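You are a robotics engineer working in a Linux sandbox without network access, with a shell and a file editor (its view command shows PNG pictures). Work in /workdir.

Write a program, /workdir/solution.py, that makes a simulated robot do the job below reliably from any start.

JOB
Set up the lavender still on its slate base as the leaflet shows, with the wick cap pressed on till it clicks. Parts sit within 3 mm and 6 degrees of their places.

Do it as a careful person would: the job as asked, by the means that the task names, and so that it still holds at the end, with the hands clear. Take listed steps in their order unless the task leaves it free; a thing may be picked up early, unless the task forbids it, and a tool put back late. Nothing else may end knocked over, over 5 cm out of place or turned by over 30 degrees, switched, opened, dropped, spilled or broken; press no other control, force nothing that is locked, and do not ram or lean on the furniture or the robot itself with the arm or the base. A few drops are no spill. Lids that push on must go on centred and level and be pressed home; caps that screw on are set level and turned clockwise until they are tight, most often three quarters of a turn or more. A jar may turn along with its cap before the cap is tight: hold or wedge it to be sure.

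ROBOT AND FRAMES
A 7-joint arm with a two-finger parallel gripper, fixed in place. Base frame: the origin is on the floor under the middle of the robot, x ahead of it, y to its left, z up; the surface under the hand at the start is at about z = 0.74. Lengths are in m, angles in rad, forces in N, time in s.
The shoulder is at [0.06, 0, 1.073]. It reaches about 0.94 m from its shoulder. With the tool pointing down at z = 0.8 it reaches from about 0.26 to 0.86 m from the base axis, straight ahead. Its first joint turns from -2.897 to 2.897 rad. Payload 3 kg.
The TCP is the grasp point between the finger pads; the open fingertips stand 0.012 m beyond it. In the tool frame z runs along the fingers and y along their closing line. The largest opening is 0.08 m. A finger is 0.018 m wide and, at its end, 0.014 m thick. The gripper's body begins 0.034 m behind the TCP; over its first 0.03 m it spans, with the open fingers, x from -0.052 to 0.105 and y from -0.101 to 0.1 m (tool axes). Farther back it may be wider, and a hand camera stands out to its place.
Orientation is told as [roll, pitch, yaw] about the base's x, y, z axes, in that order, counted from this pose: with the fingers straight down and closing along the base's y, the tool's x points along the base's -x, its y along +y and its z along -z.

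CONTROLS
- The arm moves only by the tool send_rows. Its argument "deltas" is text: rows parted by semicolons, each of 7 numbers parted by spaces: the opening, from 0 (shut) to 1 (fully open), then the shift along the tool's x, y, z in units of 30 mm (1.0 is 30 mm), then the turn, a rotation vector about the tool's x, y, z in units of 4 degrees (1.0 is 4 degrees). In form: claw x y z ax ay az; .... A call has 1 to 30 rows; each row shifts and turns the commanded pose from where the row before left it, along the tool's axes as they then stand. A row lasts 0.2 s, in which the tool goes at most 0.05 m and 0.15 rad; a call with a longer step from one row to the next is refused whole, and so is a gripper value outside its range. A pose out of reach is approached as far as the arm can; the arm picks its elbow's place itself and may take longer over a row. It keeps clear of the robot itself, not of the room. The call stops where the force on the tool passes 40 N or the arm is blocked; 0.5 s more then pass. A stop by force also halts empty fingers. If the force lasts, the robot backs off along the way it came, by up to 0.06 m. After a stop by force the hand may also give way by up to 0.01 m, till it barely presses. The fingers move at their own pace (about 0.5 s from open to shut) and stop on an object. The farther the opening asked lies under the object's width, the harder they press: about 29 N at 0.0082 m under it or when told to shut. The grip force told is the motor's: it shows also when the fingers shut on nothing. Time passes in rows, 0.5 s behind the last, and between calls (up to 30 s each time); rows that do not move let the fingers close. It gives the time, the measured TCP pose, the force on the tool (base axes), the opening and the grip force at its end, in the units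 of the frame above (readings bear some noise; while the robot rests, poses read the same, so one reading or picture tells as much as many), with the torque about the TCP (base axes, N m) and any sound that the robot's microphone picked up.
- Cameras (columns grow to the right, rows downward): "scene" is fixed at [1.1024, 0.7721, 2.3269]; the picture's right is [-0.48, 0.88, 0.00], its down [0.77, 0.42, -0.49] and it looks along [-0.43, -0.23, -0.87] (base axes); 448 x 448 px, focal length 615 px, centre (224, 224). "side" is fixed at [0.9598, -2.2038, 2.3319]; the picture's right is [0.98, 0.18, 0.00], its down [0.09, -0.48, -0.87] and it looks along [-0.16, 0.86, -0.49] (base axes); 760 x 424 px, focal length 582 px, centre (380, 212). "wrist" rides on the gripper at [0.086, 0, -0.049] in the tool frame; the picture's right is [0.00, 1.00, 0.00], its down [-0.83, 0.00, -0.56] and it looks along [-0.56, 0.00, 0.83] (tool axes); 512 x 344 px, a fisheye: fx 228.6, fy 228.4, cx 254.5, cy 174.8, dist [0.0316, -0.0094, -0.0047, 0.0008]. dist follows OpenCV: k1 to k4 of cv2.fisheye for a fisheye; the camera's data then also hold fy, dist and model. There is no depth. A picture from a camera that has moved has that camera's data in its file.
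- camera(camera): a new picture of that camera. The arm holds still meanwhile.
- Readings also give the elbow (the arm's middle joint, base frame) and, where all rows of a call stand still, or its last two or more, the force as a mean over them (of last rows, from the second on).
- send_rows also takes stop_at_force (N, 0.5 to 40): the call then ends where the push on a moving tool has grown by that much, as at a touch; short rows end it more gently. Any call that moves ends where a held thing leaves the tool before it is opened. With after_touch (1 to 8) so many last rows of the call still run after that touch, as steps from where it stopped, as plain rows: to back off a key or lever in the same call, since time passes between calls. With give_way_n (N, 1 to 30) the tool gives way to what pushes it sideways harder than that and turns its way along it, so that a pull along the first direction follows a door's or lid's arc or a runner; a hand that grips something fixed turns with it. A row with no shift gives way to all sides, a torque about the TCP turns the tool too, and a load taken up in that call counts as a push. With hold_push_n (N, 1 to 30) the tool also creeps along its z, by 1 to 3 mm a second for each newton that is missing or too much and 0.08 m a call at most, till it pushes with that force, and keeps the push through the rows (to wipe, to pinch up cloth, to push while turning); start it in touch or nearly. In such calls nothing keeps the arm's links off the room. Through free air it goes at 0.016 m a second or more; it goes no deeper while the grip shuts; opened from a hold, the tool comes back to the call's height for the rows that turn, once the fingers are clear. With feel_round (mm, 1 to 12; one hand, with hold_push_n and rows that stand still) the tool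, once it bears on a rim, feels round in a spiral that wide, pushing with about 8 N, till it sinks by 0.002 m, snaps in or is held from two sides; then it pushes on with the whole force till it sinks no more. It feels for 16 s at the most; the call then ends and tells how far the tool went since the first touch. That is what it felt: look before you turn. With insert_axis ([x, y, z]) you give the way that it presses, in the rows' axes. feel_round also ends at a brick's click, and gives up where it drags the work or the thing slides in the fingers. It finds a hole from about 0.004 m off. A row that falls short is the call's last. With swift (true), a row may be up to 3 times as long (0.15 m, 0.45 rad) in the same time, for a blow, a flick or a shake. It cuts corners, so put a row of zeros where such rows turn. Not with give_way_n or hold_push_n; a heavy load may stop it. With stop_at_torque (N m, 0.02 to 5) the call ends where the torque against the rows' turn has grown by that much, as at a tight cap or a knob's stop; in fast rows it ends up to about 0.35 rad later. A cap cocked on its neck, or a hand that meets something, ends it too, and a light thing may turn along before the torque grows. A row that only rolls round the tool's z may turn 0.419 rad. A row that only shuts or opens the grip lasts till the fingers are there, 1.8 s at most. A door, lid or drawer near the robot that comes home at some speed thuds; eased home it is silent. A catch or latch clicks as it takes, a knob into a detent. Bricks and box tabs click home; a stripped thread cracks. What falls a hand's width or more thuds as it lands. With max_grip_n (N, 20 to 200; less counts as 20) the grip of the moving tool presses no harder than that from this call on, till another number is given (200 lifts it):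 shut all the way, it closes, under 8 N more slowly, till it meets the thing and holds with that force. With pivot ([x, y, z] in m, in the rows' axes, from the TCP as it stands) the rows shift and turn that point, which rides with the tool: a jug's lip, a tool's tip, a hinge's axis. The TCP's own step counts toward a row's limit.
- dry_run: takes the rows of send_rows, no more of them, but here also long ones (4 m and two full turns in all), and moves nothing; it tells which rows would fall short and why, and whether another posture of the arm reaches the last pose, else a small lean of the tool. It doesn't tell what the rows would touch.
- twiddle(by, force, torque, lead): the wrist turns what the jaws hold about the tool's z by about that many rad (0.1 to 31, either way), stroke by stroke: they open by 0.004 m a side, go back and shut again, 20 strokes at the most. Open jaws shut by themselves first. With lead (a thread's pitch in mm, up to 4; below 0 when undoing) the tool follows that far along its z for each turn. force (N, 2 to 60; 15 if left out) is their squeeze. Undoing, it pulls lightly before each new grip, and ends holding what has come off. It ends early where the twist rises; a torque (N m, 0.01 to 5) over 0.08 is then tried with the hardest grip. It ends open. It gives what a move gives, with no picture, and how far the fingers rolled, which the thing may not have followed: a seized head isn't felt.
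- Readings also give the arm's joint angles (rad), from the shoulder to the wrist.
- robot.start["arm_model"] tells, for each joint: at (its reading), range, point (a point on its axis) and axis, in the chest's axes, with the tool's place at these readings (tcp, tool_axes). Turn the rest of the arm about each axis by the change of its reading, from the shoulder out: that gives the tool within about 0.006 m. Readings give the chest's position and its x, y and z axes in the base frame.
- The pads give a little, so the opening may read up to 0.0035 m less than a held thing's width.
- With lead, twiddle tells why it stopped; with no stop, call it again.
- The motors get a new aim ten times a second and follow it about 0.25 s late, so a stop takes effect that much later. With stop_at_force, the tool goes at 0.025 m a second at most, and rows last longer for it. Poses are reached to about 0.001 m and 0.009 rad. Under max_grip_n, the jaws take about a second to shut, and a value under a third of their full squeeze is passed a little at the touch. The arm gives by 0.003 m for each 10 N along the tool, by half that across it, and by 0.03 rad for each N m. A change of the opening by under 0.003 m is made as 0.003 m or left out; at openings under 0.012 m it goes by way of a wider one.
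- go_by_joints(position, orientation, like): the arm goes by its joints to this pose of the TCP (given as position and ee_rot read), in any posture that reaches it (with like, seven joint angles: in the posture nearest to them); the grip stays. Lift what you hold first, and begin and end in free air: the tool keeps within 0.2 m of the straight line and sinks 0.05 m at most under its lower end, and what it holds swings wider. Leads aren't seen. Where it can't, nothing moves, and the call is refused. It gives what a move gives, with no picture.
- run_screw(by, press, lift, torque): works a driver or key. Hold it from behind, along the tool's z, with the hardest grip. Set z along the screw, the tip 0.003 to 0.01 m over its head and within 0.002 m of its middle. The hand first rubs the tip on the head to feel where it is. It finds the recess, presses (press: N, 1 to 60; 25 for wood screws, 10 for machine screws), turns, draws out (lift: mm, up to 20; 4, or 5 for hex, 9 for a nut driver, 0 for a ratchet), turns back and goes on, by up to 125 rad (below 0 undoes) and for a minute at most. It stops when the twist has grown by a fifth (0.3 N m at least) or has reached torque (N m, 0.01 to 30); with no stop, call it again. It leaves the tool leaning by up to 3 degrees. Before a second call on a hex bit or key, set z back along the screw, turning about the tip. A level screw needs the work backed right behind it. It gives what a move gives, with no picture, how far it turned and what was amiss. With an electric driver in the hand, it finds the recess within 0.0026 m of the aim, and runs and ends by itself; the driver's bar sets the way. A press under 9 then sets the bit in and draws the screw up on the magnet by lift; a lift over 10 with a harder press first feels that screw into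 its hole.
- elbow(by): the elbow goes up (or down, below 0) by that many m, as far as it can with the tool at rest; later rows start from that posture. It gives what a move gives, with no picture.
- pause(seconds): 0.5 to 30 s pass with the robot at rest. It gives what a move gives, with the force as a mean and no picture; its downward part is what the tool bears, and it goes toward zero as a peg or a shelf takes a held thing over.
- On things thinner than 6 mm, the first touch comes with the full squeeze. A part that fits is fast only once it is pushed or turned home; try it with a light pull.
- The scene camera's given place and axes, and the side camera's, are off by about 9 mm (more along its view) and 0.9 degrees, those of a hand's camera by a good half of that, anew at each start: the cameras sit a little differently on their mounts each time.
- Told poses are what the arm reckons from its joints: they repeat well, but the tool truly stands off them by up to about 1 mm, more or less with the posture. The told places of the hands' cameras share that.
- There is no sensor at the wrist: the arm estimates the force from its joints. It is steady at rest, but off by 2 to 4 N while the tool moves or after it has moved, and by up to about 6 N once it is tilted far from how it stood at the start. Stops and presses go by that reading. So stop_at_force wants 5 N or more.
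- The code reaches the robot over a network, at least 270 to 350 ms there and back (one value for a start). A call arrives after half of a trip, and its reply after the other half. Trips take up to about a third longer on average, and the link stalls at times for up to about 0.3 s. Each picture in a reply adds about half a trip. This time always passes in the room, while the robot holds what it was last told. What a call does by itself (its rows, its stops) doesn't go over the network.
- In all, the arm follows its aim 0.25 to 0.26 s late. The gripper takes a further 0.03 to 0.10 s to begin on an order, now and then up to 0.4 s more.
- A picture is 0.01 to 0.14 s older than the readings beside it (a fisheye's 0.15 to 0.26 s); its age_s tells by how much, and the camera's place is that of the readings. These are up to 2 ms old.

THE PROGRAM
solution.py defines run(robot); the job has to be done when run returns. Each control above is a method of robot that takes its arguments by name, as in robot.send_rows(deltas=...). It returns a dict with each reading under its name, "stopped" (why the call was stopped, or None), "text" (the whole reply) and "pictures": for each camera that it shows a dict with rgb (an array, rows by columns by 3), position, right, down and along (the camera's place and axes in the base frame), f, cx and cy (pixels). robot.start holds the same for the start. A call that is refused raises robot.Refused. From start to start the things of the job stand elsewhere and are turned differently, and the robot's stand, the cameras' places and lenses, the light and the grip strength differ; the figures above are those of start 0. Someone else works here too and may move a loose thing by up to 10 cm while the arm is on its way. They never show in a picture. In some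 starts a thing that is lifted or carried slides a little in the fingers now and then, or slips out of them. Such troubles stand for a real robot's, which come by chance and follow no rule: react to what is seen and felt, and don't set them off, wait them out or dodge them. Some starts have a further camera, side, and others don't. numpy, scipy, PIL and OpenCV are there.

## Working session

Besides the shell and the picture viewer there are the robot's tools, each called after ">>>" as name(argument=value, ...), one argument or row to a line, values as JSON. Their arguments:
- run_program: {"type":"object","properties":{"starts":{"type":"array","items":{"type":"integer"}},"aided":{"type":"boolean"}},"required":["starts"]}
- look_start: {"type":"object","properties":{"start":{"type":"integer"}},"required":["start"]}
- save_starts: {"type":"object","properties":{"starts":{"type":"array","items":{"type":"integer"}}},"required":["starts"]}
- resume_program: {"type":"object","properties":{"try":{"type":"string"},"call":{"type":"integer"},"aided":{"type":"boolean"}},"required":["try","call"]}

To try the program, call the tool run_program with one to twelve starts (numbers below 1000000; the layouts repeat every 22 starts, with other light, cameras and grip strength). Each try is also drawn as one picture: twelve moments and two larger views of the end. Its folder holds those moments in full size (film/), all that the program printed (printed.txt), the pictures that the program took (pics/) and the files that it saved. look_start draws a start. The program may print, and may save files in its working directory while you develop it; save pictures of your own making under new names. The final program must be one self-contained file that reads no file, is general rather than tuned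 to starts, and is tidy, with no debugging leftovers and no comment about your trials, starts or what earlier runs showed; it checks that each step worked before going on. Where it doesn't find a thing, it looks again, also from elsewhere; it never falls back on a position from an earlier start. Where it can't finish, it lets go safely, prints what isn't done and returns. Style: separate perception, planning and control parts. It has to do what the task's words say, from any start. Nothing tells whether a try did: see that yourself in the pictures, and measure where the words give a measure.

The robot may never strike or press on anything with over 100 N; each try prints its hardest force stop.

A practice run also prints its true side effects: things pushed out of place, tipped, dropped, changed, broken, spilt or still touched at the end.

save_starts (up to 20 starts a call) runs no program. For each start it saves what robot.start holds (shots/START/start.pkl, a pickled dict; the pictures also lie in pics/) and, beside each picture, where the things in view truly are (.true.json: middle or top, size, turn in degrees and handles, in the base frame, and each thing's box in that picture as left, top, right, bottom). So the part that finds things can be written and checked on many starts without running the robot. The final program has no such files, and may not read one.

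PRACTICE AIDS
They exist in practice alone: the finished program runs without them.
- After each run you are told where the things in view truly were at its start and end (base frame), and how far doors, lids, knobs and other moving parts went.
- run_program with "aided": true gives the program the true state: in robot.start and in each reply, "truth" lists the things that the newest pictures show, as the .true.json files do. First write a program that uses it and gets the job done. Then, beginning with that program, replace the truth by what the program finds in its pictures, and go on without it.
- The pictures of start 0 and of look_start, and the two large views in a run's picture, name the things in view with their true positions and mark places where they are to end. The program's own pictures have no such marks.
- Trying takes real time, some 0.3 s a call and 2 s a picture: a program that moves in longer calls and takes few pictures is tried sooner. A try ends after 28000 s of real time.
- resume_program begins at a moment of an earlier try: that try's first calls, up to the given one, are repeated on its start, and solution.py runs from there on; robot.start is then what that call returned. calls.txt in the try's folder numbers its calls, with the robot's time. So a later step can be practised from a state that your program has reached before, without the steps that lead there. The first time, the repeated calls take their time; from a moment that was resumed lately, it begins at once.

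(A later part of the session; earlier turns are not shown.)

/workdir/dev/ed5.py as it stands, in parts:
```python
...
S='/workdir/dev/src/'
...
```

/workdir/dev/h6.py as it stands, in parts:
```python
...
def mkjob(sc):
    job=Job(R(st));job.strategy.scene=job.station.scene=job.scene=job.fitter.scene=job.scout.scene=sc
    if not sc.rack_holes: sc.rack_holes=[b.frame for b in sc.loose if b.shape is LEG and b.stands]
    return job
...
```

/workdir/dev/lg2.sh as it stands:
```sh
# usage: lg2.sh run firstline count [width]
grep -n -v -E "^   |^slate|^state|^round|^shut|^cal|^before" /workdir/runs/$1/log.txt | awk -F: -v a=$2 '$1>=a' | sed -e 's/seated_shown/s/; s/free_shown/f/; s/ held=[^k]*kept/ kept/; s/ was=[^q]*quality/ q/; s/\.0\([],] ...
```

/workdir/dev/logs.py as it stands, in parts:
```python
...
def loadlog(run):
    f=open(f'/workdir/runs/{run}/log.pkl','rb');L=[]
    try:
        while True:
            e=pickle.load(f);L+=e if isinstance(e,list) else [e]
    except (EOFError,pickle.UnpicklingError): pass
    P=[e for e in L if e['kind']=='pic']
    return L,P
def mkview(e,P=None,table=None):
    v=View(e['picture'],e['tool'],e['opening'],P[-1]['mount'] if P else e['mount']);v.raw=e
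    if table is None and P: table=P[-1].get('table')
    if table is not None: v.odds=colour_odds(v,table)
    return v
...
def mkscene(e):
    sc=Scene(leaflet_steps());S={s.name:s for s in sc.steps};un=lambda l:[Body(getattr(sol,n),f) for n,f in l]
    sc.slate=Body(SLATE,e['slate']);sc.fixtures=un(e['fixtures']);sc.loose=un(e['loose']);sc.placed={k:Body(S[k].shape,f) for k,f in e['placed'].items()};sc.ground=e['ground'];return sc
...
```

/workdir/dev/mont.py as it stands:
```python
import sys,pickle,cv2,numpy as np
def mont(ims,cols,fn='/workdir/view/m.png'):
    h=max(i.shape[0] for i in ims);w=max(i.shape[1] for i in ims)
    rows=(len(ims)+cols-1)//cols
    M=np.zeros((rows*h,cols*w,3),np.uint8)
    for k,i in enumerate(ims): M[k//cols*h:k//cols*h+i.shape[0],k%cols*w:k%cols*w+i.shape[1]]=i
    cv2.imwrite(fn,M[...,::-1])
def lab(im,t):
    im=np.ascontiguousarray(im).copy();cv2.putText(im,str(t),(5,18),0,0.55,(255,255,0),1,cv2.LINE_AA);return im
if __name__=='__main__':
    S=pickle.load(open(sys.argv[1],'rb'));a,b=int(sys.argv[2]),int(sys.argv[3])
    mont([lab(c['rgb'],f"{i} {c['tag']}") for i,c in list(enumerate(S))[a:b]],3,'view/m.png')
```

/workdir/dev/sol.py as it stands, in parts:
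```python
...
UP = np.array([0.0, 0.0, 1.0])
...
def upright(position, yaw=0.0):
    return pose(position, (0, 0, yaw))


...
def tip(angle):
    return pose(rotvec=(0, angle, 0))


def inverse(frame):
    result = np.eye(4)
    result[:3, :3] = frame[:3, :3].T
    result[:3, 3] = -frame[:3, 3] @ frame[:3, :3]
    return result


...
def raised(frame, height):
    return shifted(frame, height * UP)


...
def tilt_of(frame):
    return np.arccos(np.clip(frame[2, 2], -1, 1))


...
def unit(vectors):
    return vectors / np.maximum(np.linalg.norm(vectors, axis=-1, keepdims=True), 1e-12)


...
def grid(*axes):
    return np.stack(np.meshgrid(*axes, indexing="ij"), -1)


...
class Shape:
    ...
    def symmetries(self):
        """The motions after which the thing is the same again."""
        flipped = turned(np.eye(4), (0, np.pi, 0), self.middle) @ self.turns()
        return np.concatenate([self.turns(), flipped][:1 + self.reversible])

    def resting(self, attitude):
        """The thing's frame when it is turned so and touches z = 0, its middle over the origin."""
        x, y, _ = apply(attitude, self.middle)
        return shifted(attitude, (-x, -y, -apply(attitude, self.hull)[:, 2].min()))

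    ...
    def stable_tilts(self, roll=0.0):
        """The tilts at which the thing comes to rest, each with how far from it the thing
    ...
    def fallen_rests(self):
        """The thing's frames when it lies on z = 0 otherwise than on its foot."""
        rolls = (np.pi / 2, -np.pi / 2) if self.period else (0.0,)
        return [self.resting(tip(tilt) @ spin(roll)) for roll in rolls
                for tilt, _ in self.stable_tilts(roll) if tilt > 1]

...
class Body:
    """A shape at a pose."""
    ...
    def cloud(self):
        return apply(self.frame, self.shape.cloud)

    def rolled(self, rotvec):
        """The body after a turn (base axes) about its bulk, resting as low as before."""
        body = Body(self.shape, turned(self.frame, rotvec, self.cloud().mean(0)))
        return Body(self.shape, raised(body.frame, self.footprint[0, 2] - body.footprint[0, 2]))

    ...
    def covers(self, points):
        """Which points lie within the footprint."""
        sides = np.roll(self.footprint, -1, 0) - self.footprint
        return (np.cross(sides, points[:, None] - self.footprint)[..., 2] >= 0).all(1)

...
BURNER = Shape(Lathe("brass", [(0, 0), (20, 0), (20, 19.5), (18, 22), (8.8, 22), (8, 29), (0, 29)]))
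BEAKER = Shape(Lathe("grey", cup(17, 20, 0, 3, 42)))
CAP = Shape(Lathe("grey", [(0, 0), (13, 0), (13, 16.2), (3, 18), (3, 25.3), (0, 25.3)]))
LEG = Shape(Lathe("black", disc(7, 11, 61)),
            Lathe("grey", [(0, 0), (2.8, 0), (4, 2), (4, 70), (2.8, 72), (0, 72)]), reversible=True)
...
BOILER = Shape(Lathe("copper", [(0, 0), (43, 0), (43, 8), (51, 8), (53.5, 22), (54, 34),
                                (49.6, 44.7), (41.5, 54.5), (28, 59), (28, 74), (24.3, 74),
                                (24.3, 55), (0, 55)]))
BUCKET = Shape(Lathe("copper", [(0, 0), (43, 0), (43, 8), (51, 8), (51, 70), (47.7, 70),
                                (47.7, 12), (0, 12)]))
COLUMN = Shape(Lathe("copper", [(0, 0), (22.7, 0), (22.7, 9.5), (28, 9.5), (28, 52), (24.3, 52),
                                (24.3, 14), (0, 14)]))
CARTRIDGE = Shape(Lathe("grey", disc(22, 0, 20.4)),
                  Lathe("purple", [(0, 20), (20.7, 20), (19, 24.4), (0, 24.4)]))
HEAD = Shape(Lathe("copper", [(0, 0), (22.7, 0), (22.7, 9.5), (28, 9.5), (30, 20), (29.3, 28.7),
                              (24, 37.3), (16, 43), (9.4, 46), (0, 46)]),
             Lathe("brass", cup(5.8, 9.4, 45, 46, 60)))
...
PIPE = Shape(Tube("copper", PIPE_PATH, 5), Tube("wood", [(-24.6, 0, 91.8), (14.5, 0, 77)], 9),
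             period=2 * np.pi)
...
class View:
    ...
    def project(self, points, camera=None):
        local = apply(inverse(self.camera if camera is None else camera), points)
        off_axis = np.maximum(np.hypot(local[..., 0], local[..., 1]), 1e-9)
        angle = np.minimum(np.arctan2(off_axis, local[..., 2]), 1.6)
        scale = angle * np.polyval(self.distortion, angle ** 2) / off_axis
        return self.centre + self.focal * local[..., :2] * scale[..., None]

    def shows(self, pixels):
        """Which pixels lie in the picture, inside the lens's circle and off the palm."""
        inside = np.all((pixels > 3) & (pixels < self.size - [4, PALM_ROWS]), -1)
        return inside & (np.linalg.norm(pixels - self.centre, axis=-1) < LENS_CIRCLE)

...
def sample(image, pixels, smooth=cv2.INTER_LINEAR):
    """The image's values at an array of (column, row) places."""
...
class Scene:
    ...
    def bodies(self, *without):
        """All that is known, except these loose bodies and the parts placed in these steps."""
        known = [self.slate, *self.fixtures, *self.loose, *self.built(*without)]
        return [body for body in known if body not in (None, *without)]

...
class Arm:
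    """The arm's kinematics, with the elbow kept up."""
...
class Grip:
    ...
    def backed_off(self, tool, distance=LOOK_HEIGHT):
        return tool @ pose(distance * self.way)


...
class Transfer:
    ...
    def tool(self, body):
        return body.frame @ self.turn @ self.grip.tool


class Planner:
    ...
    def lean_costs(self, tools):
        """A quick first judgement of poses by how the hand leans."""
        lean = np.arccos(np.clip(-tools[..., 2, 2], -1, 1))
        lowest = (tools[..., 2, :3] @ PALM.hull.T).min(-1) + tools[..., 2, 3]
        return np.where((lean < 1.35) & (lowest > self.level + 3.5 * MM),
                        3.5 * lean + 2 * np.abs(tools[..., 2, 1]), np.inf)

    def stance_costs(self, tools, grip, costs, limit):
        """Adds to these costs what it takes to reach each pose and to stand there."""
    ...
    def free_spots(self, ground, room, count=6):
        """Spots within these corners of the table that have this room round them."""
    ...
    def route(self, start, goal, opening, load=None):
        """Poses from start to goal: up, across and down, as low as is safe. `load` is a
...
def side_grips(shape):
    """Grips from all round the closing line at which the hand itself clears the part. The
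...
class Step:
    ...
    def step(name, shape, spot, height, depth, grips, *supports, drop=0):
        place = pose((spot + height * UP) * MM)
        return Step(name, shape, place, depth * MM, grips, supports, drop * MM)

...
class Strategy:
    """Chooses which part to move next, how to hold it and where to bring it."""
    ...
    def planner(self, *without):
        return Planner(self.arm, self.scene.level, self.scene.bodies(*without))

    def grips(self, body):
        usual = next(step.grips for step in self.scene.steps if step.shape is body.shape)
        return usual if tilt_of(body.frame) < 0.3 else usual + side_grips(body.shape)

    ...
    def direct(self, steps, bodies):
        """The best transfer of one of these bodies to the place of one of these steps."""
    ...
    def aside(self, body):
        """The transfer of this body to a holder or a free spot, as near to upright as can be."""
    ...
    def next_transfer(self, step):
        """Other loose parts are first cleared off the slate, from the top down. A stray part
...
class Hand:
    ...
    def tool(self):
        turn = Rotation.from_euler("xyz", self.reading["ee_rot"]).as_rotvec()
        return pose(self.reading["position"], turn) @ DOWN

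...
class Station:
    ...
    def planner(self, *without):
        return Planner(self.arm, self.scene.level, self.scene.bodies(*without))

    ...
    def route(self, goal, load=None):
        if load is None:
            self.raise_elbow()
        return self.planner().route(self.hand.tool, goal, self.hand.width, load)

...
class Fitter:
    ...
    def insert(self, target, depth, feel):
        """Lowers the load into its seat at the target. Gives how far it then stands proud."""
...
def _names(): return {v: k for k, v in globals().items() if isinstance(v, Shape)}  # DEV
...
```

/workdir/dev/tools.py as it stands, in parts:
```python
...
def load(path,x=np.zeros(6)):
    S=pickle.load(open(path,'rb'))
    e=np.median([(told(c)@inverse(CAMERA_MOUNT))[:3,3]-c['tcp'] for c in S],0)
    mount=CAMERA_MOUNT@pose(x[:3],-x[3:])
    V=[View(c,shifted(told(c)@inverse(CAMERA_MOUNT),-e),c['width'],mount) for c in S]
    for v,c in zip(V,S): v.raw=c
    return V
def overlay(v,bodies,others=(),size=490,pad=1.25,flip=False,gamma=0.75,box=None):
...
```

```bash
cd /workdir/runs; echo == 7; sh ../dev/lg2.sh 016_start7 145 22; echo == 8; sh ../dev/lg2.sh 016_start8 128 40
```

```text
== 7
145:drop [wick cap] name=CAP at=[326,452.7,813.1]/[0,-0,67.1] k=4 n=10
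147:trouble [wick cap] what=a part slipped out of the fingers tool=[326.6,451.7,829.6]/[95.5,-144,6.9]
159:inspect [wick cap] name=burner s=0.698 f=0.724 off=0.256 part=[0.3,0.7,0.1]/[0,-0,84]
160:stray [wick cap] shape=CAP body=[266.9,404.7,761.6]/[107.4,93.2,-32] q=0.43 middle=[326.6,451.7,829.6]
161:scene placed 2 missing [] CAP[0.268,0.396,0.752]t138
167:look [wick cap] body=[267,404.7,761.6]/[113.5,87.2,-34.8] q=0.788 grip=[-5.7,0,1.8]/[0,35,0] cost=27 to=None
172:look [wick cap] body=[266.9,404.7,761.6]/[112.7,88.1,-34.4] q=0.434 grip=[-10.2,0,2.8]/[0,55,0] cost=21 to=None
183:load [wick cap] kept=0.813 merit=0.813 slid=[-0.2,0.4,-0.4]/[0.1,0.1,0.2] most=0.445
188:sunk [wick cap] proud=-0.0345 miss=[0.4,0.4,-0]
206:inspect [wick cap] name=burner s=0.718 f=0.763 off=0.443 part=[0.8,1.1,0.2]/[-0,-0,84.1]
207:stray [wick cap] shape=CAP body=[287.6,555.4,753.7]/[89.8,53.2,-89.8] q=0.706 middle=[286.2,550.8,756.3]
208:scene placed 2 missing [] CAP[0.281,0.544,0.754]t90
215:look [wick cap] body=[287.8,555.2,753.7]/[90,53.1,-90] q=0.47 grip=[-4,0,10]/[0,90,0] cost=12.9 to=None
227:load [wick cap] kept=0.684 merit=0.684 slid=[0.1,0.5,-0.3]/[0,0.1,0.4] most=0.61
232:sunk [wick cap] proud=0.0897 miss=[0.4,-0.4,0.1]
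248:inspect [wick cap] name=burner s=0.742 f=0.715 off=0.369 part=[0.9,0.6,0.2]/[-0,-0,83.8]
249:stray [wick cap] shape=CAP body=[363.3,626.7,753.7]/[-76.1,64.6,76.1] q=0.543 middle=[362.2,627.5,753.7]
250:scene placed 2 missing [] CAP[0.361,0.639,0.754]t90
257:look [wick cap] body=[363.1,626.8,753.7]/[-75.9,64.7,75.9] q=0.526 grip=[-4,0,10]/[0,90,0] cost=12.5 to=None
268:load [wick cap] kept=0.69 merit=0.69 slid=[-0.1,0.5,-0.4]/[0,0.2,0.6] most=0.653
273:sunk [wick cap] proud=0.0937 miss=[0.2,1.1,0.1]
290:inspect [wick cap] name=burner s=0.723 f=0.707 off=0.36 part=[0.8,0.7,0.2]/[0,-0,84]
== 8
128:drop [beaker] name=BEAKER at=[332.6,448.3,829.6]/[0,-0,58.3] k=4 n=15
130:trouble [beaker] what=a part slipped out of the fingers tool=[333.3,448.8,859.7]/[83.9,-151.3,6.1]
142:inspect [beaker] name=burner s=0.721 f=0.708 off=0.175 part=[0.1,-0.5,0.1]/[-0,-0,-0]
143:doubt [beaker] shape=CAP body=[266.2,419.5,739.8]/[0,0,0] q=0.382
144:stray [beaker] shape=BEAKER body=[428,230.1,759.8]/[5.5,-89.9,5.5] q=0.669 middle=[333.3,448.8,859.7]
145:scene placed 1 missing ['beaker'] 
156:stray [beaker] shape=BEAKER body=[429.8,230.5,759.8]/[124.6,5.6,-124.6] q=0.82 middle=[407.2,227.5,759.8]
157:scene placed 1 missing [] BEAKER[0.409,0.229,0.76]t90
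164:look [beaker] body=[428.1,180.4,739.8]/[0,0,0] q=0.77 grip=[0,0,61.3]/[-0,-172,-0] cost=1.61 to=None
173:drop [beaker] name=HEAD at=[352.1,453.2,830.4]/[0,-0,50.8] k=10 n=19
175:trouble [beaker] what=a part slipped out of the fingers tool=[351.9,452.4,892.8]/[73.6,-156.2,5]
188:inspect [beaker] name=burner s=0.694 f=0.688 off=0.2 part=[0.2,-0.5,0]/[-0,0,-0]
189:doubt [beaker] shape=CAP body=[266.2,419.5,739.8]/[0,0,0] q=0.378
190:stray [beaker] shape=HEAD body=[377.9,405.6,757.8]/[0,0,0] q=0.698 middle=[351.9,452.4,892.8]
191:scene placed 1 missing [] BEAKER[0.409,0.229,0.76]t90
198:look [beaker] body=[377.6,406.2,757.8]/[0,0,0] q=0.808 grip=[0,0,60]/[0,180,0] cost=0.185 to=None
209:load [beaker] kept=0.692 merit=0.707 slid=[0.3,0.2,-0.9]/[0.1,-0.3,0] most=1.09
214:sunk [beaker] proud=-0.0763 miss=[0,0.3,-0.1]
229:inspect [beaker] name=burner s=0.744 f=0.716 off=0.221 part=[-0.6,-0.4,0]/[-0,-0,-0]
230:doubt [beaker] shape=CAP body=[266.2,419.5,739.8]/[0,0,0] q=0.367
231:stray [beaker] shape=HEAD body=[279.9,540.8,739.8]/[0,0,60] q=0.822 middle=[280,540,739.8]
232:scene placed 1 missing [] BEAKER[0.409,0.229,0.76]t90
238:look [beaker] body=[429.5,227.9,759.8]/[124.8,5.3,-124.8] q=0.793 grip=[-4,0,31.7]/[0,85,0] cost=15.3 to=None
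249:load [beaker] kept=0.82 merit=0.82 slid=[0.2,0.1,-0.5]/[-0,0.1,-0.4] most=0.601
254:sunk [beaker] proud=0.347 miss=[-0.1,0.1,0.3]
272:stray [beaker] shape=BEAKER body=[72.3,697.4,759.8]/[46.5,-81,46.5] q=0.846 middle=[70.5,698.2,759.8]
273:scene placed 1 missing [] BEAKER[0.062,0.679,0.76]t90
282:look [beaker] body=[73.1,698.3,759.8]/[46.6,-81,46.6] q=0.887 grip=[-10.2,0,39.2]/[0,125,0] cost=10.5 to=None
292:trouble [beaker] what=a part slipped out of the fingers tool=[98.1,649.3,890.6]/[-146,-84.4,-48.2]
309:doubt [beaker] shape=CAP body=[266.2,419.5,739.8]/[0,0,0] q=0.303
310:stray [beaker] shape=BEAKER body=[18.3,642.2,759.8]/[108.9,31.7,-108.9] q=0.83 middle=[98.1,649.3,890.6]
311:scene placed 1 missing ['beaker'] 
327:doubt [beaker] shape=CAP body=[266.2,419.5,739.8]/[0,0,0] q=0.258
328:stray [beaker] shape=BEAKER body=[18.8,641.5,759.8]/[108.9,31.7,-108.9] q=0.833 middle=[0.6,630.9,759.8]
329:stray [beaker] shape=CAP body=[4.1,635.9,756.4]/[85.2,43.3,-122.4] q=0.521 middle=[0.6,630.9,759.8]
330:scene placed 1 missing [] BEAKER[0.001,0.63,0.76]t90 CAP[-0.005,0.628,0.76]t74
337:look [beaker] body=[17.2,640.1,759.8]/[108.8,31.8,-108.8] q=0.568 grip=[-9.1,0,7.8]/[0,65,0] cost=18.3 to=None
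348:load [beaker] kept=0.782 merit=0.829 slid=[2,0.1,-0.2]/[-0,0.1,0] most=2.04
353:sunk [beaker] proud=0.321 miss=[-0,0.5,0.3]
366:stray [beaker] shape=BEAKER body=[216.1,414.4,759.8]/[31.4,-86,31.4] q=0.883 middle=[216.1,413.5,759.8]
```

```bash
cd /workdir/dev; cat > q1.py <<'EOF'
from logs import *
import os
for run in sorted(os.listdir('/workdir/runs')):
    if not os.path.exists(f'/workdir/runs/{run}/log.pkl') or int(run[:3])<9: continue
    try: L,P=loadlog(run)
    except Exception as e: print(run,'err',e); continue
    takes=sum(e['kind']=='shut' for e in L); out=[]
    for i,e in enumerate(L):
        if e['kind']=='trouble' and 'slipped' in e['what']:
            if any(x['kind']=='drop' for x in L[i-3:i]): continue
            j=max(k for k in range(i) if L[k]['kind']=='shut')
            calls=[x for x in L[j:i] if x['kind']=='call']; c0=[x for x in L[:j] if x['kind']=='call'][-1]
            p0=np.array(c0['reading']['position']);p1=np.array(calls[-1]['reading']['position'])
            st=[x for x in L[i:] if x['kind']=='stray' and x['quality']>0.4][:1]
            s=f"{st[0]['shape']} tilt {np.degrees(tilt_of(st[0]['body'])):.0f} moved {np.linalg.norm(st[0]['body'][:2,3]-p1[:2])*1000:.0f}" if st else '-'
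            out.append(f"{e['step']}: call{len(calls)} up {1000*(p1-p0)[2]:.0f} over {1000*np.linalg.norm((p1-p0)[:2]):.0f} -> {s}")
    print(run,takes,'; '.join(out))
EOF
python q1.py 2>&1 | cut -c1-260
```

```text
010_start10 9 
010_start11 20 flame ring: call2 up 109 over 400 -> -; boiler: call2 up 111 over 297 -> -
010_start12 18 
010_start3 18 
010_start4 0 
010_start5 18 
010_start6 1 
010_start8 0 
011_start0 24 
011_start5 7 
012_start0 18 
012_start10 21 
012_start11 17 
012_start3 20 
012_start5 3 
Traceback (most recent call last):
  File "/workdir/dev/q1.py", line 15, in <module>
    s=f"{st[0]['shape']} tilt {np.degrees(tilt_of(st[0]['body'])):.0f} moved {np.linalg.norm(st[0]['body'][:2,3]-p1[:2])*1000:.0f}" if st else '-'
         ~~~~~^^^^^^^^^
KeyError: 'shape'
```

```bash
cd /workdir/dev; sed -i "s/{st\[0\]\['shape'\]}/{st[0].get('shape')}/; s/int(run\[:3\])<9/int(run[:3])<12/" q1.py; python q1.py 2>&1 | cut -c1-330
```

```text
012_start0 18 
012_start10 21 
012_start11 17 
012_start3 20 
012_start5 3 
012_start6 20 flame ring: call1 up 60 over 1 -> None tilt 0 moved 37
013_start13 0 
013_start14 0 
013_start15 0 
013_start16 0 
013_start17 0 
013_start18 0 
013_start19 0 
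013_start2 0 
013_start7 0 
013_start8 0 
013_start9 0 
014_start13 25 column: call5 up 34 over 522 -> COLUMN tilt 0 moved 14
014_start14 1 
014_start15 5 
014_start2 15 leg 5: call1 up 60 over 0 -> LEG tilt 90 moved 154
014_start6 29 beaker: call1 up 60 over 1 -> BEAKER tilt 0 moved 10; flame ring: call1 up 44 over 0 -> RING tilt 0 moved 47
014_start7 17 
014_start8 24 flame ring: call2 up 108 over 67 -> RING tilt 0 moved 27; coil: call1 up 60 over 0 -> COIL tilt 0 moved 40
014_start9 21 column: call2 up 178 over 85 -> COLUMN tilt 0 moved 79
016_start13 28 flame ring: call1 up 44 over 1 -> RING tilt 0 moved 47; boiler: call2 up 113 over 73 -> BOILER tilt 0 moved 119; column: call3 up 32 over 1 -> CARTRIDGE tilt 0 moved 2
016_start14 12 
016_start15 22 
016_start2 19 
016_start6 21 beaker: call1 up 60 over 0 -> BEAKER tilt 90 moved 30
016_start7 14 
016_start8 9 beaker: call2 up 120 over 49 -> BEAKER tilt 90 moved 80
016_start9 26 flame ring: call2 up 109 over 12 -> RING tilt 0 moved 13
```

```bash
cd /workdir/dev; cat tools.py | head -30; cat ed.py; cat > st.py <<'EOF'
from logs import *
import time
def rounds(L):
    out=[]
    for i,e in enumerate(L):
        if e['kind']=='more': out.append((i,L[i-1],e))
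    return out
def restore(L,k):
    i,s,m=rounds(L)[k]; sc=mkscene(s); sc.finished=set(m['finished']); sc.rack_holes=m['rack_holes']
    sc.last_rests={getattr(sol,n):v for n,v in m['last_rests'].items()}
    arm=Arm(m['start']); return sc,arm,m
def show(t):
    if t is None: return 'None'
    a=t.tool(t.body); b=t.target@t.grip.tool
    lean=lambda T:np.degrees(np.arccos(-T[2,2]))*np.sign(T[2,0])
    return f"{sol._names()[t.body.shape]} to={t.step and t.step.name} cost={t.cost:.1f} take={np.round(a[:3,3]*1000).tolist()} lean {lean(a):.0f} set={np.round(b[:3,3]*1000).tolist()} lean {lean(b):.0f} tilt {np.degrees(tilt_of(t.body.frame)):.0f}->{np.degrees(tilt_of(t.target)):.0f}"
EOF
cat > q2.py <<'EOF'
from st import *
for s in (BURNER,BEAKER,CAP,LEG,BOILER,BUCKET,COLUMN,CARTRIDGE,HEAD):
    print(sol._names()[s],[(round(np.degrees(a)),round(np.degrees(b))) for a,b in s.stable_tilts()],len(side_grips(s)), np.round(s.cloud.mean(0)*1000,1))
L,P=loadlog('016_start7'); R=rounds(L); print(len(R))
sc,arm,m=restore(L,-1); S=Strategy(arm,sc); step=[s for s in sc.steps if s.name==m['step']][0]
body=[b for b in sc.loose if b.shape is CAP][0]
t=time.time();print(show(S.direct([step],[body])),time.time()-t);print(show(S.aside(body)),time.time()-t)
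pl=S.planner(body); grips=S.grips(body); holds=np.array([g.tool for g in grips])[:,None]
takes=body.frame@body.shape.symmetries()@holds
for g,T in zip(grips,takes):
    c=pl.stance_costs(T,g,pl.lean_costs(T),np.inf)
    if np.isfinite(c.min()): k=c.argmin(); print(np.round(g.tool[:3,3]*1000,1),round(np.degrees(np.arccos(-g.tool[2,2]))*np.sign(g.tool[2,0])),round(c.min(),2),'take lean',round(np.degrees(np.arccos(-T[k][2,2]))*np.sign(T[k][2,0])))
EOF
python q2.py | head -70
```

```text
import sys,pickle,time;sys.path.insert(0,'/workdir/dev')
from sol import *
from mont import mont,lab
np.set_printoptions(precision=2,suppress=True,linewidth=170)
def told(c):
    T=np.eye(4);T[:3,:3]=Rotation.from_matrix(np.array([c['right'],c['down'],c['along']]).T).as_matrix();T[:3,3]=c['position'];return T
def load(path,x=np.zeros(6)):
    S=pickle.load(open(path,'rb'))
    e=np.median([(told(c)@inverse(CAMERA_MOUNT))[:3,3]-c['tcp'] for c in S],0)
    mount=CAMERA_MOUNT@pose(x[:3],-x[3:])
    V=[View(c,shifted(told(c)@inverse(CAMERA_MOUNT),-e),c['width'],mount) for c in S]
    for v,c in zip(V,S): v.raw=c
    return V
def overlay(v,bodies,others=(),size=490,pad=1.25,flip=False,gamma=0.75,box=None):
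    px=np.concatenate([v.project(b.cloud()) for b in bodies])
    c=(px.min(0)+px.max(0))/2;h=min((px.max(0)-px.min(0)).max()/2*pad+3,260)
    if box is not None: c,h=np.array(box[:2]),box[2]
    k=size/(2*h)
    M=np.array([[k,0,size/2-k*c[0]],[0,k,size/2-k*c[1]]])
    im=cv2.warpAffine(np.clip(v.rgb,0,255),M,(size,size),flags=cv2.INTER_CUBIC)
    im=(255*(np.clip(im,0,255)/255)**gamma).astype(np.uint8)
    for b in bodies:
        o=Outline(v,b,[*others,*[q for q in bodies if q is not b]])
        for p,ou in zip(o.pixels@M[:,:2].T+M[:,2],o.outer):
            cv2.circle(im,tuple(np.rint(p*8).astype(int)),8,(0,255,0) if ou else (0,200,255),-1,cv2.LINE_AA,3)
    return im[::-1,::-1].copy() if flip else im
def fitprofile(shape,obs,iters=5,view_sd=0.5,corner_sd=1.0,reach=(4,3,2,2,1.5),verbose=True):
    """obs: list of (frame, [views], leeway6, others). Fits the corners of all lathes."""
    L=[s for s in shape.solids if isinstance(s,Lathe)];other=[s for s in shape.solids if not isinstance(s,Lathe)]
    C0=[l.corners.copy() for l in L];C=[c.copy() for c in C0];off=np.cumsum([0]+[len(c) for c in C]);nc=off[-1]
def sub(p,old,new):
    s=open(p).read();assert s.count(old)==1,(p,old,s.count(old));open(p,'w').write(s.replace(old,new))
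def between(p,a,b,new):
    s=open(p).read();i=s.index(a);j=s.index(b,i) if b else len(s);open(p,'w').write(s[:i]+new+s[j:])
BURNER [(0, 57), (90, 19), (145, 9), (180, 26)] 320 [ 0.2 -0.  12.8]
BEAKER [(0, 46), (90, 44), (180, 41)] 512 [ 0.2  0.  18.9]
CAP [(0, 52), (90, 25), (138, 23), (180, 10)] 320 [ 0.2 -0.  10.1]
LEG [(0, 4), (90, 86)] 459 [ 0.  -0.1 36.1]
BOILER [(0, 63), (126, 20), (180, 34)] 56 [ 0.2  0.  33.4]
BUCKET [(0, 67), (90, 23), (180, 52)] 150 [ 0.2 -0.  30. ]
COLUMN [(0, 42), (90, 44), (180, 46)] 322 [ 0.2 -0.  24.9]
CARTRIDGE [(0, 59), (90, 18), (180, 72)] 320 [-0.1 -0.  13.2]
HEAD [(0, 43), (122, 24), (180, 15)] 276 [-0.3 -0.1 24.4]
18
None 0.12050127983093262
CAP to=None cost=12.5 take=[360.0, 638.0, 758.0] lean 0 set=[360.0, 637.0, 758.0] lean 0 tilt 90->90 1.0005989074707031
[-6.8  0.   8.2] -105 2.16 take lean -15
[-3.9  0.   9.3] -100 1.08 take lean -10
[-6.9  0.   8.8] -100 0.68 take lean -10
[-4.   0.   9.7] -95 0.43 take lean -5
[-7.   0.   9.4] -95 0.31 take lean -5
[ 0.  0. 10.] -90 0.68 take lean 0
[-4.  0. 10.] -90 0.05 take lean 0
[-7.  0. 10.] -90 0.0 take lean 0
[-4.   0.  10.3] -85 0.43 take lean 5
[-7.   0.  10.6] -85 0.31 take lean 5
[-3.9  0.  10.7] -80 0.9 take lean 10
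[-6.9  0.  11.2] -80 0.67 take lean 10
[-3.9  0.  11. ] -75 2.23 take lean 15
[-6.8  0.  11.8] -75 2.01 take lean 15
```

```bash
cd /workdir/dev; cat > q3.py <<'EOF'
from st import *
L,P=loadlog('016_start2')
for i,e in enumerate(P):
    if e['step']=='boiler':
        for t in e['truth'] or []:
            if 'boiler' in str(t.get('name')): last=(i,t)
print(last)
st=[e for e in L if e['kind']=='stray' and e['shape']=='BOILER']
ix=[i for i,e in enumerate(P) if e['step']=='boiler' and e['tag']=='views_from'][4:8]
b=Body(BOILER,st[1]['body'])
mont([overlay(mkview(P[i],P),[b],size=330,pad=1.6) for i in ix],4)
L,P=loadlog('016_start7')
sc,arm,m=restore(L,-1); S=Strategy(arm,sc);body=[b for b in sc.loose if b.shape is CAP][0];pl=S.planner(body)
sp=pl.free_spots(sc.ground,0.03);print(np.round(sp,2),cKDTree(pl.obstacles.data[:,:2]).query(np.array(sp)[:,:2])[0]*1000)
EOF
python q3.py
```

```text
(267, {'name': 'copper boiler', 'centre': [0.814, 0.311, 0.794], 'size': [0.108, 0.108, 0.074], 'yaw': -59.0, 'tilt': 90, 'foot_top_z': [0.718, 0.87]})
[[0.28 0.34 0.74]
 [0.36 0.64 0.74]
 [0.28 0.54 0.74]
 [0.24 0.42 0.74]
 [0.52 0.5  0.74]
 [0.64 0.36 0.74]] [88.69 65.91 46.7  64.12 56.35 56.46]
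```

View /workdir/view/m.png

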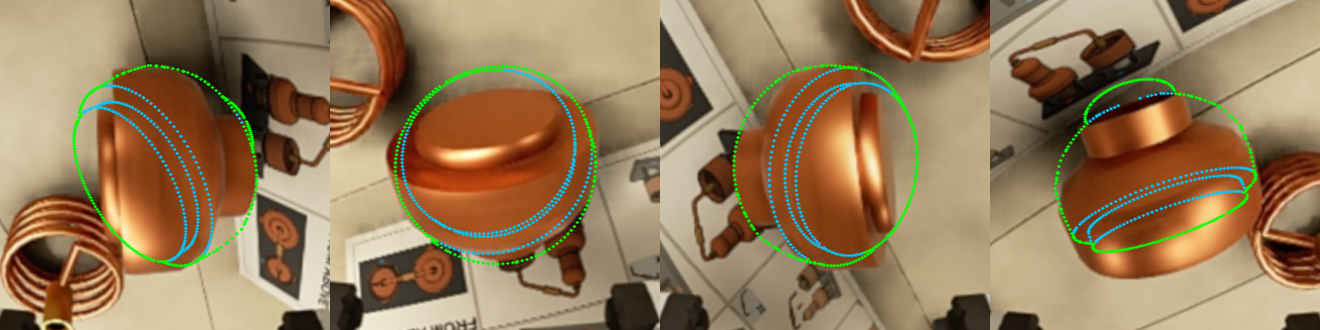

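```bash
cd /workdir/dev; cat > q4.py <<'EOF'
from st import *
ims=[]
for run in ['016_start7','016_start9','016_start13','016_start8']:
    L,P=loadlog(run); sc,arm,m=restore(L,0)
    V=[mkview(e,P) for e in P[:10]]
    g=grid(np.arange(-0.3,1.2,0.003),np.arange(-0.4,1.2,0.003)); pts=np.insert(g,2,sc.level,axis=2)
    acc=0;w=1e-6
    for v in V:
        px=v.project(pts); ok=v.shows(px)&(px[...,1]<230); d=np.linalg.norm(pts-v.eye,axis=-1)
        ww=ok/d**12; acc=acc+ww[...,None]*sample(v.rgb,px); w=w+ww
    im=np.ascontiguousarray((acc/w[...,None]).clip(0,255).astype(np.uint8))
    P2=lambda p:np.rint((np.atleast_2d(p)[:,1::-1]-[-0.4,-0.3])/0.003).astype(np.int32)
    gr=sc.ground; h=gr[ConvexHull(gr).vertices]
    cv2.polylines(im,[P2(h)],True,(0,255,0)); cv2.polylines(im,[P2(0.85*h+0.15*gr.mean(0))],True,(0,150,255))
    for r in (0.35,0.85): cv2.circle(im,tuple(P2(np.array([0.06,0]))[0].tolist()),int(r/0.003),(255,0,0))
    ims.append(im)
mont(ims,2)
EOF
python q4.py
```

```text
(no output)
```

View /workdir/view/m.png

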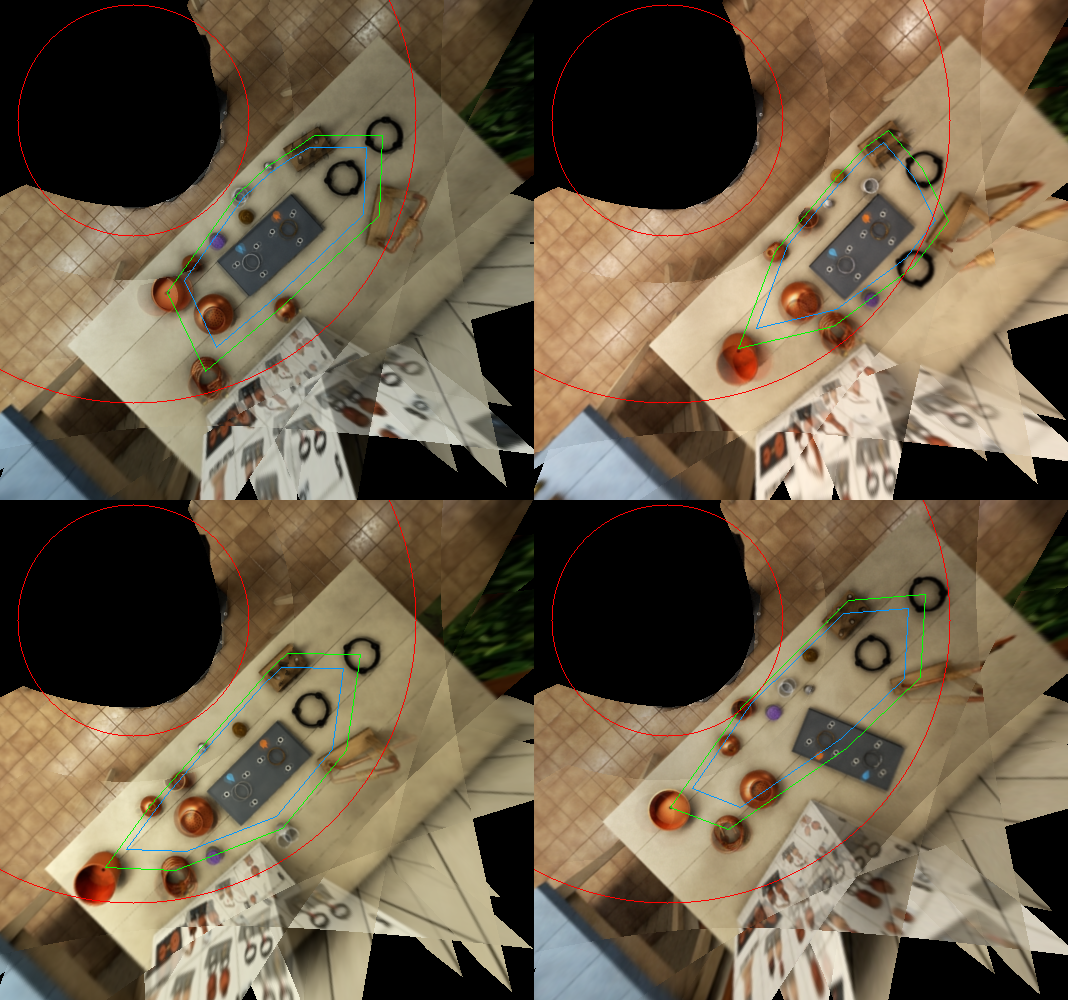

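```bash
cd /workdir/dev; ls /tmp/sc_*.pkl | wc -l; cat h6.py; nproc; free -m | head -2
```

```text
22
from logs import *
class R:
    def __init__(s,start): s.start=start
st=pickle.load(open('/workdir/shots/0/start.pkl','rb'))
lean=lambda t:np.degrees(np.arccos(min(-t[2,2],1)))
def mkjob(sc):
    job=Job(R(st));job.strategy.scene=job.station.scene=job.scene=job.fitter.scene=job.scout.scene=sc
    if not sc.rack_holes: sc.rack_holes=[b.frame for b in sc.loose if b.shape is LEG and b.stands]
    return job
if __name__=='__main__':
  for run in sys.argv[1:]:
    sc=mkscene(pickle.load(open(f'/tmp/sc_{run}.pkl','rb')));job=mkjob(sc);out=[]
    for step in sc.steps:
        t0=time.time();tr=job.strategy.next_transfer(step);tool=tr.tool(tr.body);g=tr.grip
        if tr.step is None: out.append(f'{step.name} ASIDE');break
        pl=job.station.planner();ok=pl.route(job.hand.tool,g.backed_off(tool),g.opening) is not None
        sc.loose.remove(tr.body);pl=job.station.planner();load=Body(step.shape,inverse(g.tool))
        tgt=raised(tr.target,-step.drop)
        ok2=pl.route(raised(tool,0.06),raised(tgt@g.tool,step.depth+0.03),g.width,load) is not None
        if lean(tool)>1 or not(ok and ok2): out.append(f'{step.name} c{tr.cost:.1f} l{lean(tool):.0f} {"" if ok and ok2 else (ok,ok2)}')
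        sc.placed[step.name]=Body(step.shape,inverse(sc.slate.frame)@tgt)
    print(run,out,flush=True)
2
               total        used        free      shared  buff/cache   available
Mem:            3984         359        2472          13        1394        3624
```

```bash
cd /workdir/dev; ls /tmp/sc_*.pkl | tr '\n' ' '; cat > q5.py <<'EOF'
from st import *
import h6,zlib
def case(run,name,seed):
    rng=np.random.default_rng(zlib.crc32(f'{run}{name}{seed}'.encode()))
    sc=mkscene(pickle.load(open(f'/tmp/sc_{run}.pkl','rb')));job=h6.mkjob(sc)
    for step in sc.steps:
        body=[b for b in sc.loose if b.shape is step.shape][0]; sc.loose.remove(body)
        if step.name==name: break
        sc.placed[step.name]=Body(step.shape,step.place)
    sh=step.shape; tree=cKDTree(np.concatenate([b.cloud() for b in sc.bodies()]))
    hull=sc.ground+0.03*unit(sc.ground-sc.ground.mean(0)); D=Delaunay(hull)
    rests=[sh.resting(tip(np.pi/2))] if not sh.period else sh.fallen_rests()
    if sh is CAP and rng.random()<0.5: rests=[sh.fallen_rests()[1]]
    if sh in (BEAKER,CARTRIDGE,COLUMN) and rng.random()<0.2: rests=[sh.fallen_rests()[-1]]
    if sh is PIPE: rests=[r for r in rests if abs(tilt_of(r)-np.pi/2)<0.3]
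    for k in range(2000):
        p=body.middle[:2]+rng.normal(size=2)*(0.05+k*1e-4)
        b=Body(sh,upright((*p,sc.level),rng.uniform(0,6.28))@rests[rng.integers(len(rests))])
        if D.find_simplex(p)>=0 and tree.query(b.cloud())[0].min()>0.003 and not sc.slate.covers(b.middle[None])[0]: break
    sc.loose.append(b); return sc,job,step,b
def play(sc,job,step,verbose=False):
    out=[]
    for k in range(6):
        t0=time.time();tr=job.strategy.next_transfer(step)
        if verbose: print(show(tr),round(time.time()-t0,1))
        if tr is None: return False,out+['None']
        g=tr.grip; tool=tr.tool(tr.body); sh=tr.body.shape
        ok=job.station.planner().route(job.hand.tool,g.backed_off(tool),g.opening) is not None
        sc.loose.remove(tr.body)
        depth=tr.step.depth if tr.step else 0.014; tgt=raised(tr.target,-tr.step.drop) if tr.step else tr.target
        ok2=job.station.planner().route(raised(tool,0.06),raised(tgt@g.tool,depth+0.03),g.width,Body(sh,inverse(g.tool))) is not None
        out.append(f"{'' if sh is step.shape else sol._names()[sh][:4]}{np.degrees(tilt_of(tr.body.frame)):.0f}>{'P' if tr.step else round(np.degrees(tilt_of(tr.target)))}{'' if ok else '!r'}{'' if ok2 else '!c'}"+(f"({time.time()-t0:.0f}s)" if time.time()-t0>20 else ''))
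        if tr.step: return True,out
        f=tr.target; t=tilt_of(f)
        if t>0.01:
            rest=min([a for a,_ in sh.stable_tilts(np.pi/2*bool(sh.period))]+[np.pi/2],key=lambda a:abs(a-t)*(0.7 if a==0 and sh is not LEG else 1))
            ax=unit(np.cross(UP,f[:3,2])); nb=Body(sh,f).rolled((rest-t)*ax)
        else: nb=Body(sh,f)
        sc.loose.append(nb)
    return False,out
if __name__=='__main__':
    runs=sorted(f[8:-4] for f in glob.glob('/tmp/sc_*.pkl'))[int(sys.argv[2])::int(sys.argv[3])]
    for name in sys.argv[1].split(','):
        name=name.replace('_',' ');good=0;moves=0;bad=[];t0=time.time()
        for run in runs:
            sc,job,step,b=case(run,name,0); ok,out=play(sc,job,step)
            good+=ok;moves+=len(out)*ok
            if not ok or '!' in ' '.join(out) or 's)' in ' '.join(out): bad.append(f"{run}:{' '.join(out)}")
        print(name,f'{good}/{len(runs)} moves {moves/max(good,1):.1f} t{time.time()-t0:.0f}',' | '.join(bad)[:600],flush=True)
EOF
export OMP_NUM_THREADS=1 OPENBLAS_NUM_THREADS=1; (timeout 550 python q5.py burner,beaker,wick_cap,leg_3,cartridge 0 2 > /tmp/a.txt 2>&1 & timeout 550 python q5.py column,head,boiler,bucket,coil,pipe 0 2 > /tmp/b.txt 2>&1; wait); cat /tmp/a.txt /tmp/b.txt
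```

```text
/tmp/sc_008_start1.pkl /tmp/sc_010_start12.pkl /tmp/sc_010_start3.pkl /tmp/sc_010_start4.pkl /tmp/sc_010_start5.pkl /tmp/sc_012_start0.pkl /tmp/sc_012_start10.pkl /tmp/sc_012_start11.pkl /tmp/sc_012_start3.pkl /tmp/sc_012_start5.pkl /tmp/sc_012_start6.pkl /tmp/sc_013_start13.pkl /tmp/sc_013_start14.pkl /tmp/sc_013_start15.pkl /tmp/sc_013_start16.pkl /tmp/sc_013_start17.pkl /tmp/sc_013_start18.pkl /tmp/sc_013_start19.pkl /tmp/sc_013_start2.pkl /tmp/sc_013_start7.pkl /tmp/sc_013_start8.pkl /tmp/sc_013_start9.pkl burner 9/11 moves 2.6 t42 012_start6:BEAK0>0 None | 013_start14:90>90 90>90 90>90 90>90 90>90 90>90
beaker 9/11 moves 1.7 t48 010_start5:BOIL0>0 COLU0>0 HEAD0>0 HEAD0>0 HEAD0>0 HEAD0>0 | 012_start6:90>90 90>90 90>90 90>90 90>90 90>90
wick cap 7/11 moves 2.3 t55 008_start1:CART0>0 COLU0>0 None | 010_start3:90>90 90>90 90>90 90>90 90>90 90>90 | 012_start10:138>90 90>20!r 0>P | 013_start14:138>90 90>P!r | 013_start16:138>90 90>90 90>90 90>90 90>90 90>90 | 013_start18:90>90 90>90 90>90 90>90 90>90 90>90
leg 3 9/11 moves 1.8 t88 012_start3:0>0 90>90 90>90 90>90 90>90 90>90 | 012_start6:0>0 0>0 0>0 0>0 0>0 0>0
cartridge 6/11 moves 2.5 t117 008_start1:HEAD0>0 HEAD0>0 HEAD0>0 HEAD0>0 HEAD0>0 HEAD0>0 | 010_start5:HEAD0>0 HEAD0>0 HEAD0>0 HEAD0>0 HEAD0>0 HEAD0>0 | 012_start3:180>180 180>180 180>180 180>180 180>180 180>180 | 013_start14:180>180 180>180 180>180 180>180 180>180 180>180 | 013_start2:180>180 180>180 180>180 180>180 180>180 180>180
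column 11/11 moves 1.5 t30 010_start3:90>P!c
head 11/11 moves 1.0 t13 008_start1:90>P!c | 013_start14:90>P!c
boiler 9/11 moves 1.0 t25 010_start5:HEAD0>0 COIL0>0 COIL0>0 COIL0>0 COIL0>0 COIL0>0 | 013_start2:COIL0>0 COLU0>0 COLU0>0 COLU0>0 COLU0>0 COLU0>0 | 013_start8:90>P!r
bucket 9/11 moves 1.0 t45 010_start5:90>P!r | 013_start16:COIL0>0 HEAD0>0 HEAD0>0 HEAD0>0 HEAD0>0 HEAD0>0 | 013_start2:COIL0>0 HEAD0>0 HEAD0>0 HEAD0>0 HEAD0>0 HEAD0>0
coil 1/11 moves 1.0 t118 010_start3:HEAD0>0 HEAD0>0 HEAD0>0 HEAD0>0 HEAD0>0 HEAD0>0 | 010_start5:HEAD0>0 CART0>0 HEAD0>0 HEAD0>0 HEAD0>0 HEAD0>0 | 012_start10:HEAD0>0 HEAD0>0 HEAD0>0 HEAD0>0 HEAD0>0 HEAD0>0 | 012_start3:CART0>0 CART0>0 CART0>0 CART0>0 CART0>0 CART0>0 | 012_start6:HEAD0>0 HEAD0>0 HEAD0>0 HEAD0>0 HEAD0>0 HEAD0>0 | 013_start14:HEAD0>0 CART0>0 CART0>0 CART0>0 CART0>0 CART0>0 | 013_start16:HEAD0>0 HEAD0>0 HEAD0>0 HEAD0>0 HEAD0>0 HEAD0>0 | 013_start18:HEAD0>0 HEAD0>0 HEAD0>0 HEAD0>0 HEAD0>0 HEAD0>0 | 013_start2:HEAD0>0 HEAD0>0 HEAD0>0 HEAD0>0 HEAD0>0 HEAD0>0 | 013_start8:HEAD0>0 HEAD0>0 HEAD0>0 HEAD0>0 HEAD
pipe 0/11 moves 0.0 t36 008_start1:None | 010_start3:None | 010_start5:None | 012_start10:None | 012_start3:None | 012_start6:None | 013_start14:87>97 90>97 90>97 90>97 90>97 90>97 | 013_start16:None | 013_start18:None | 013_start2:87>97!r 90>97 90>97 90>97 90>97 90>97 | 013_start8:None
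```

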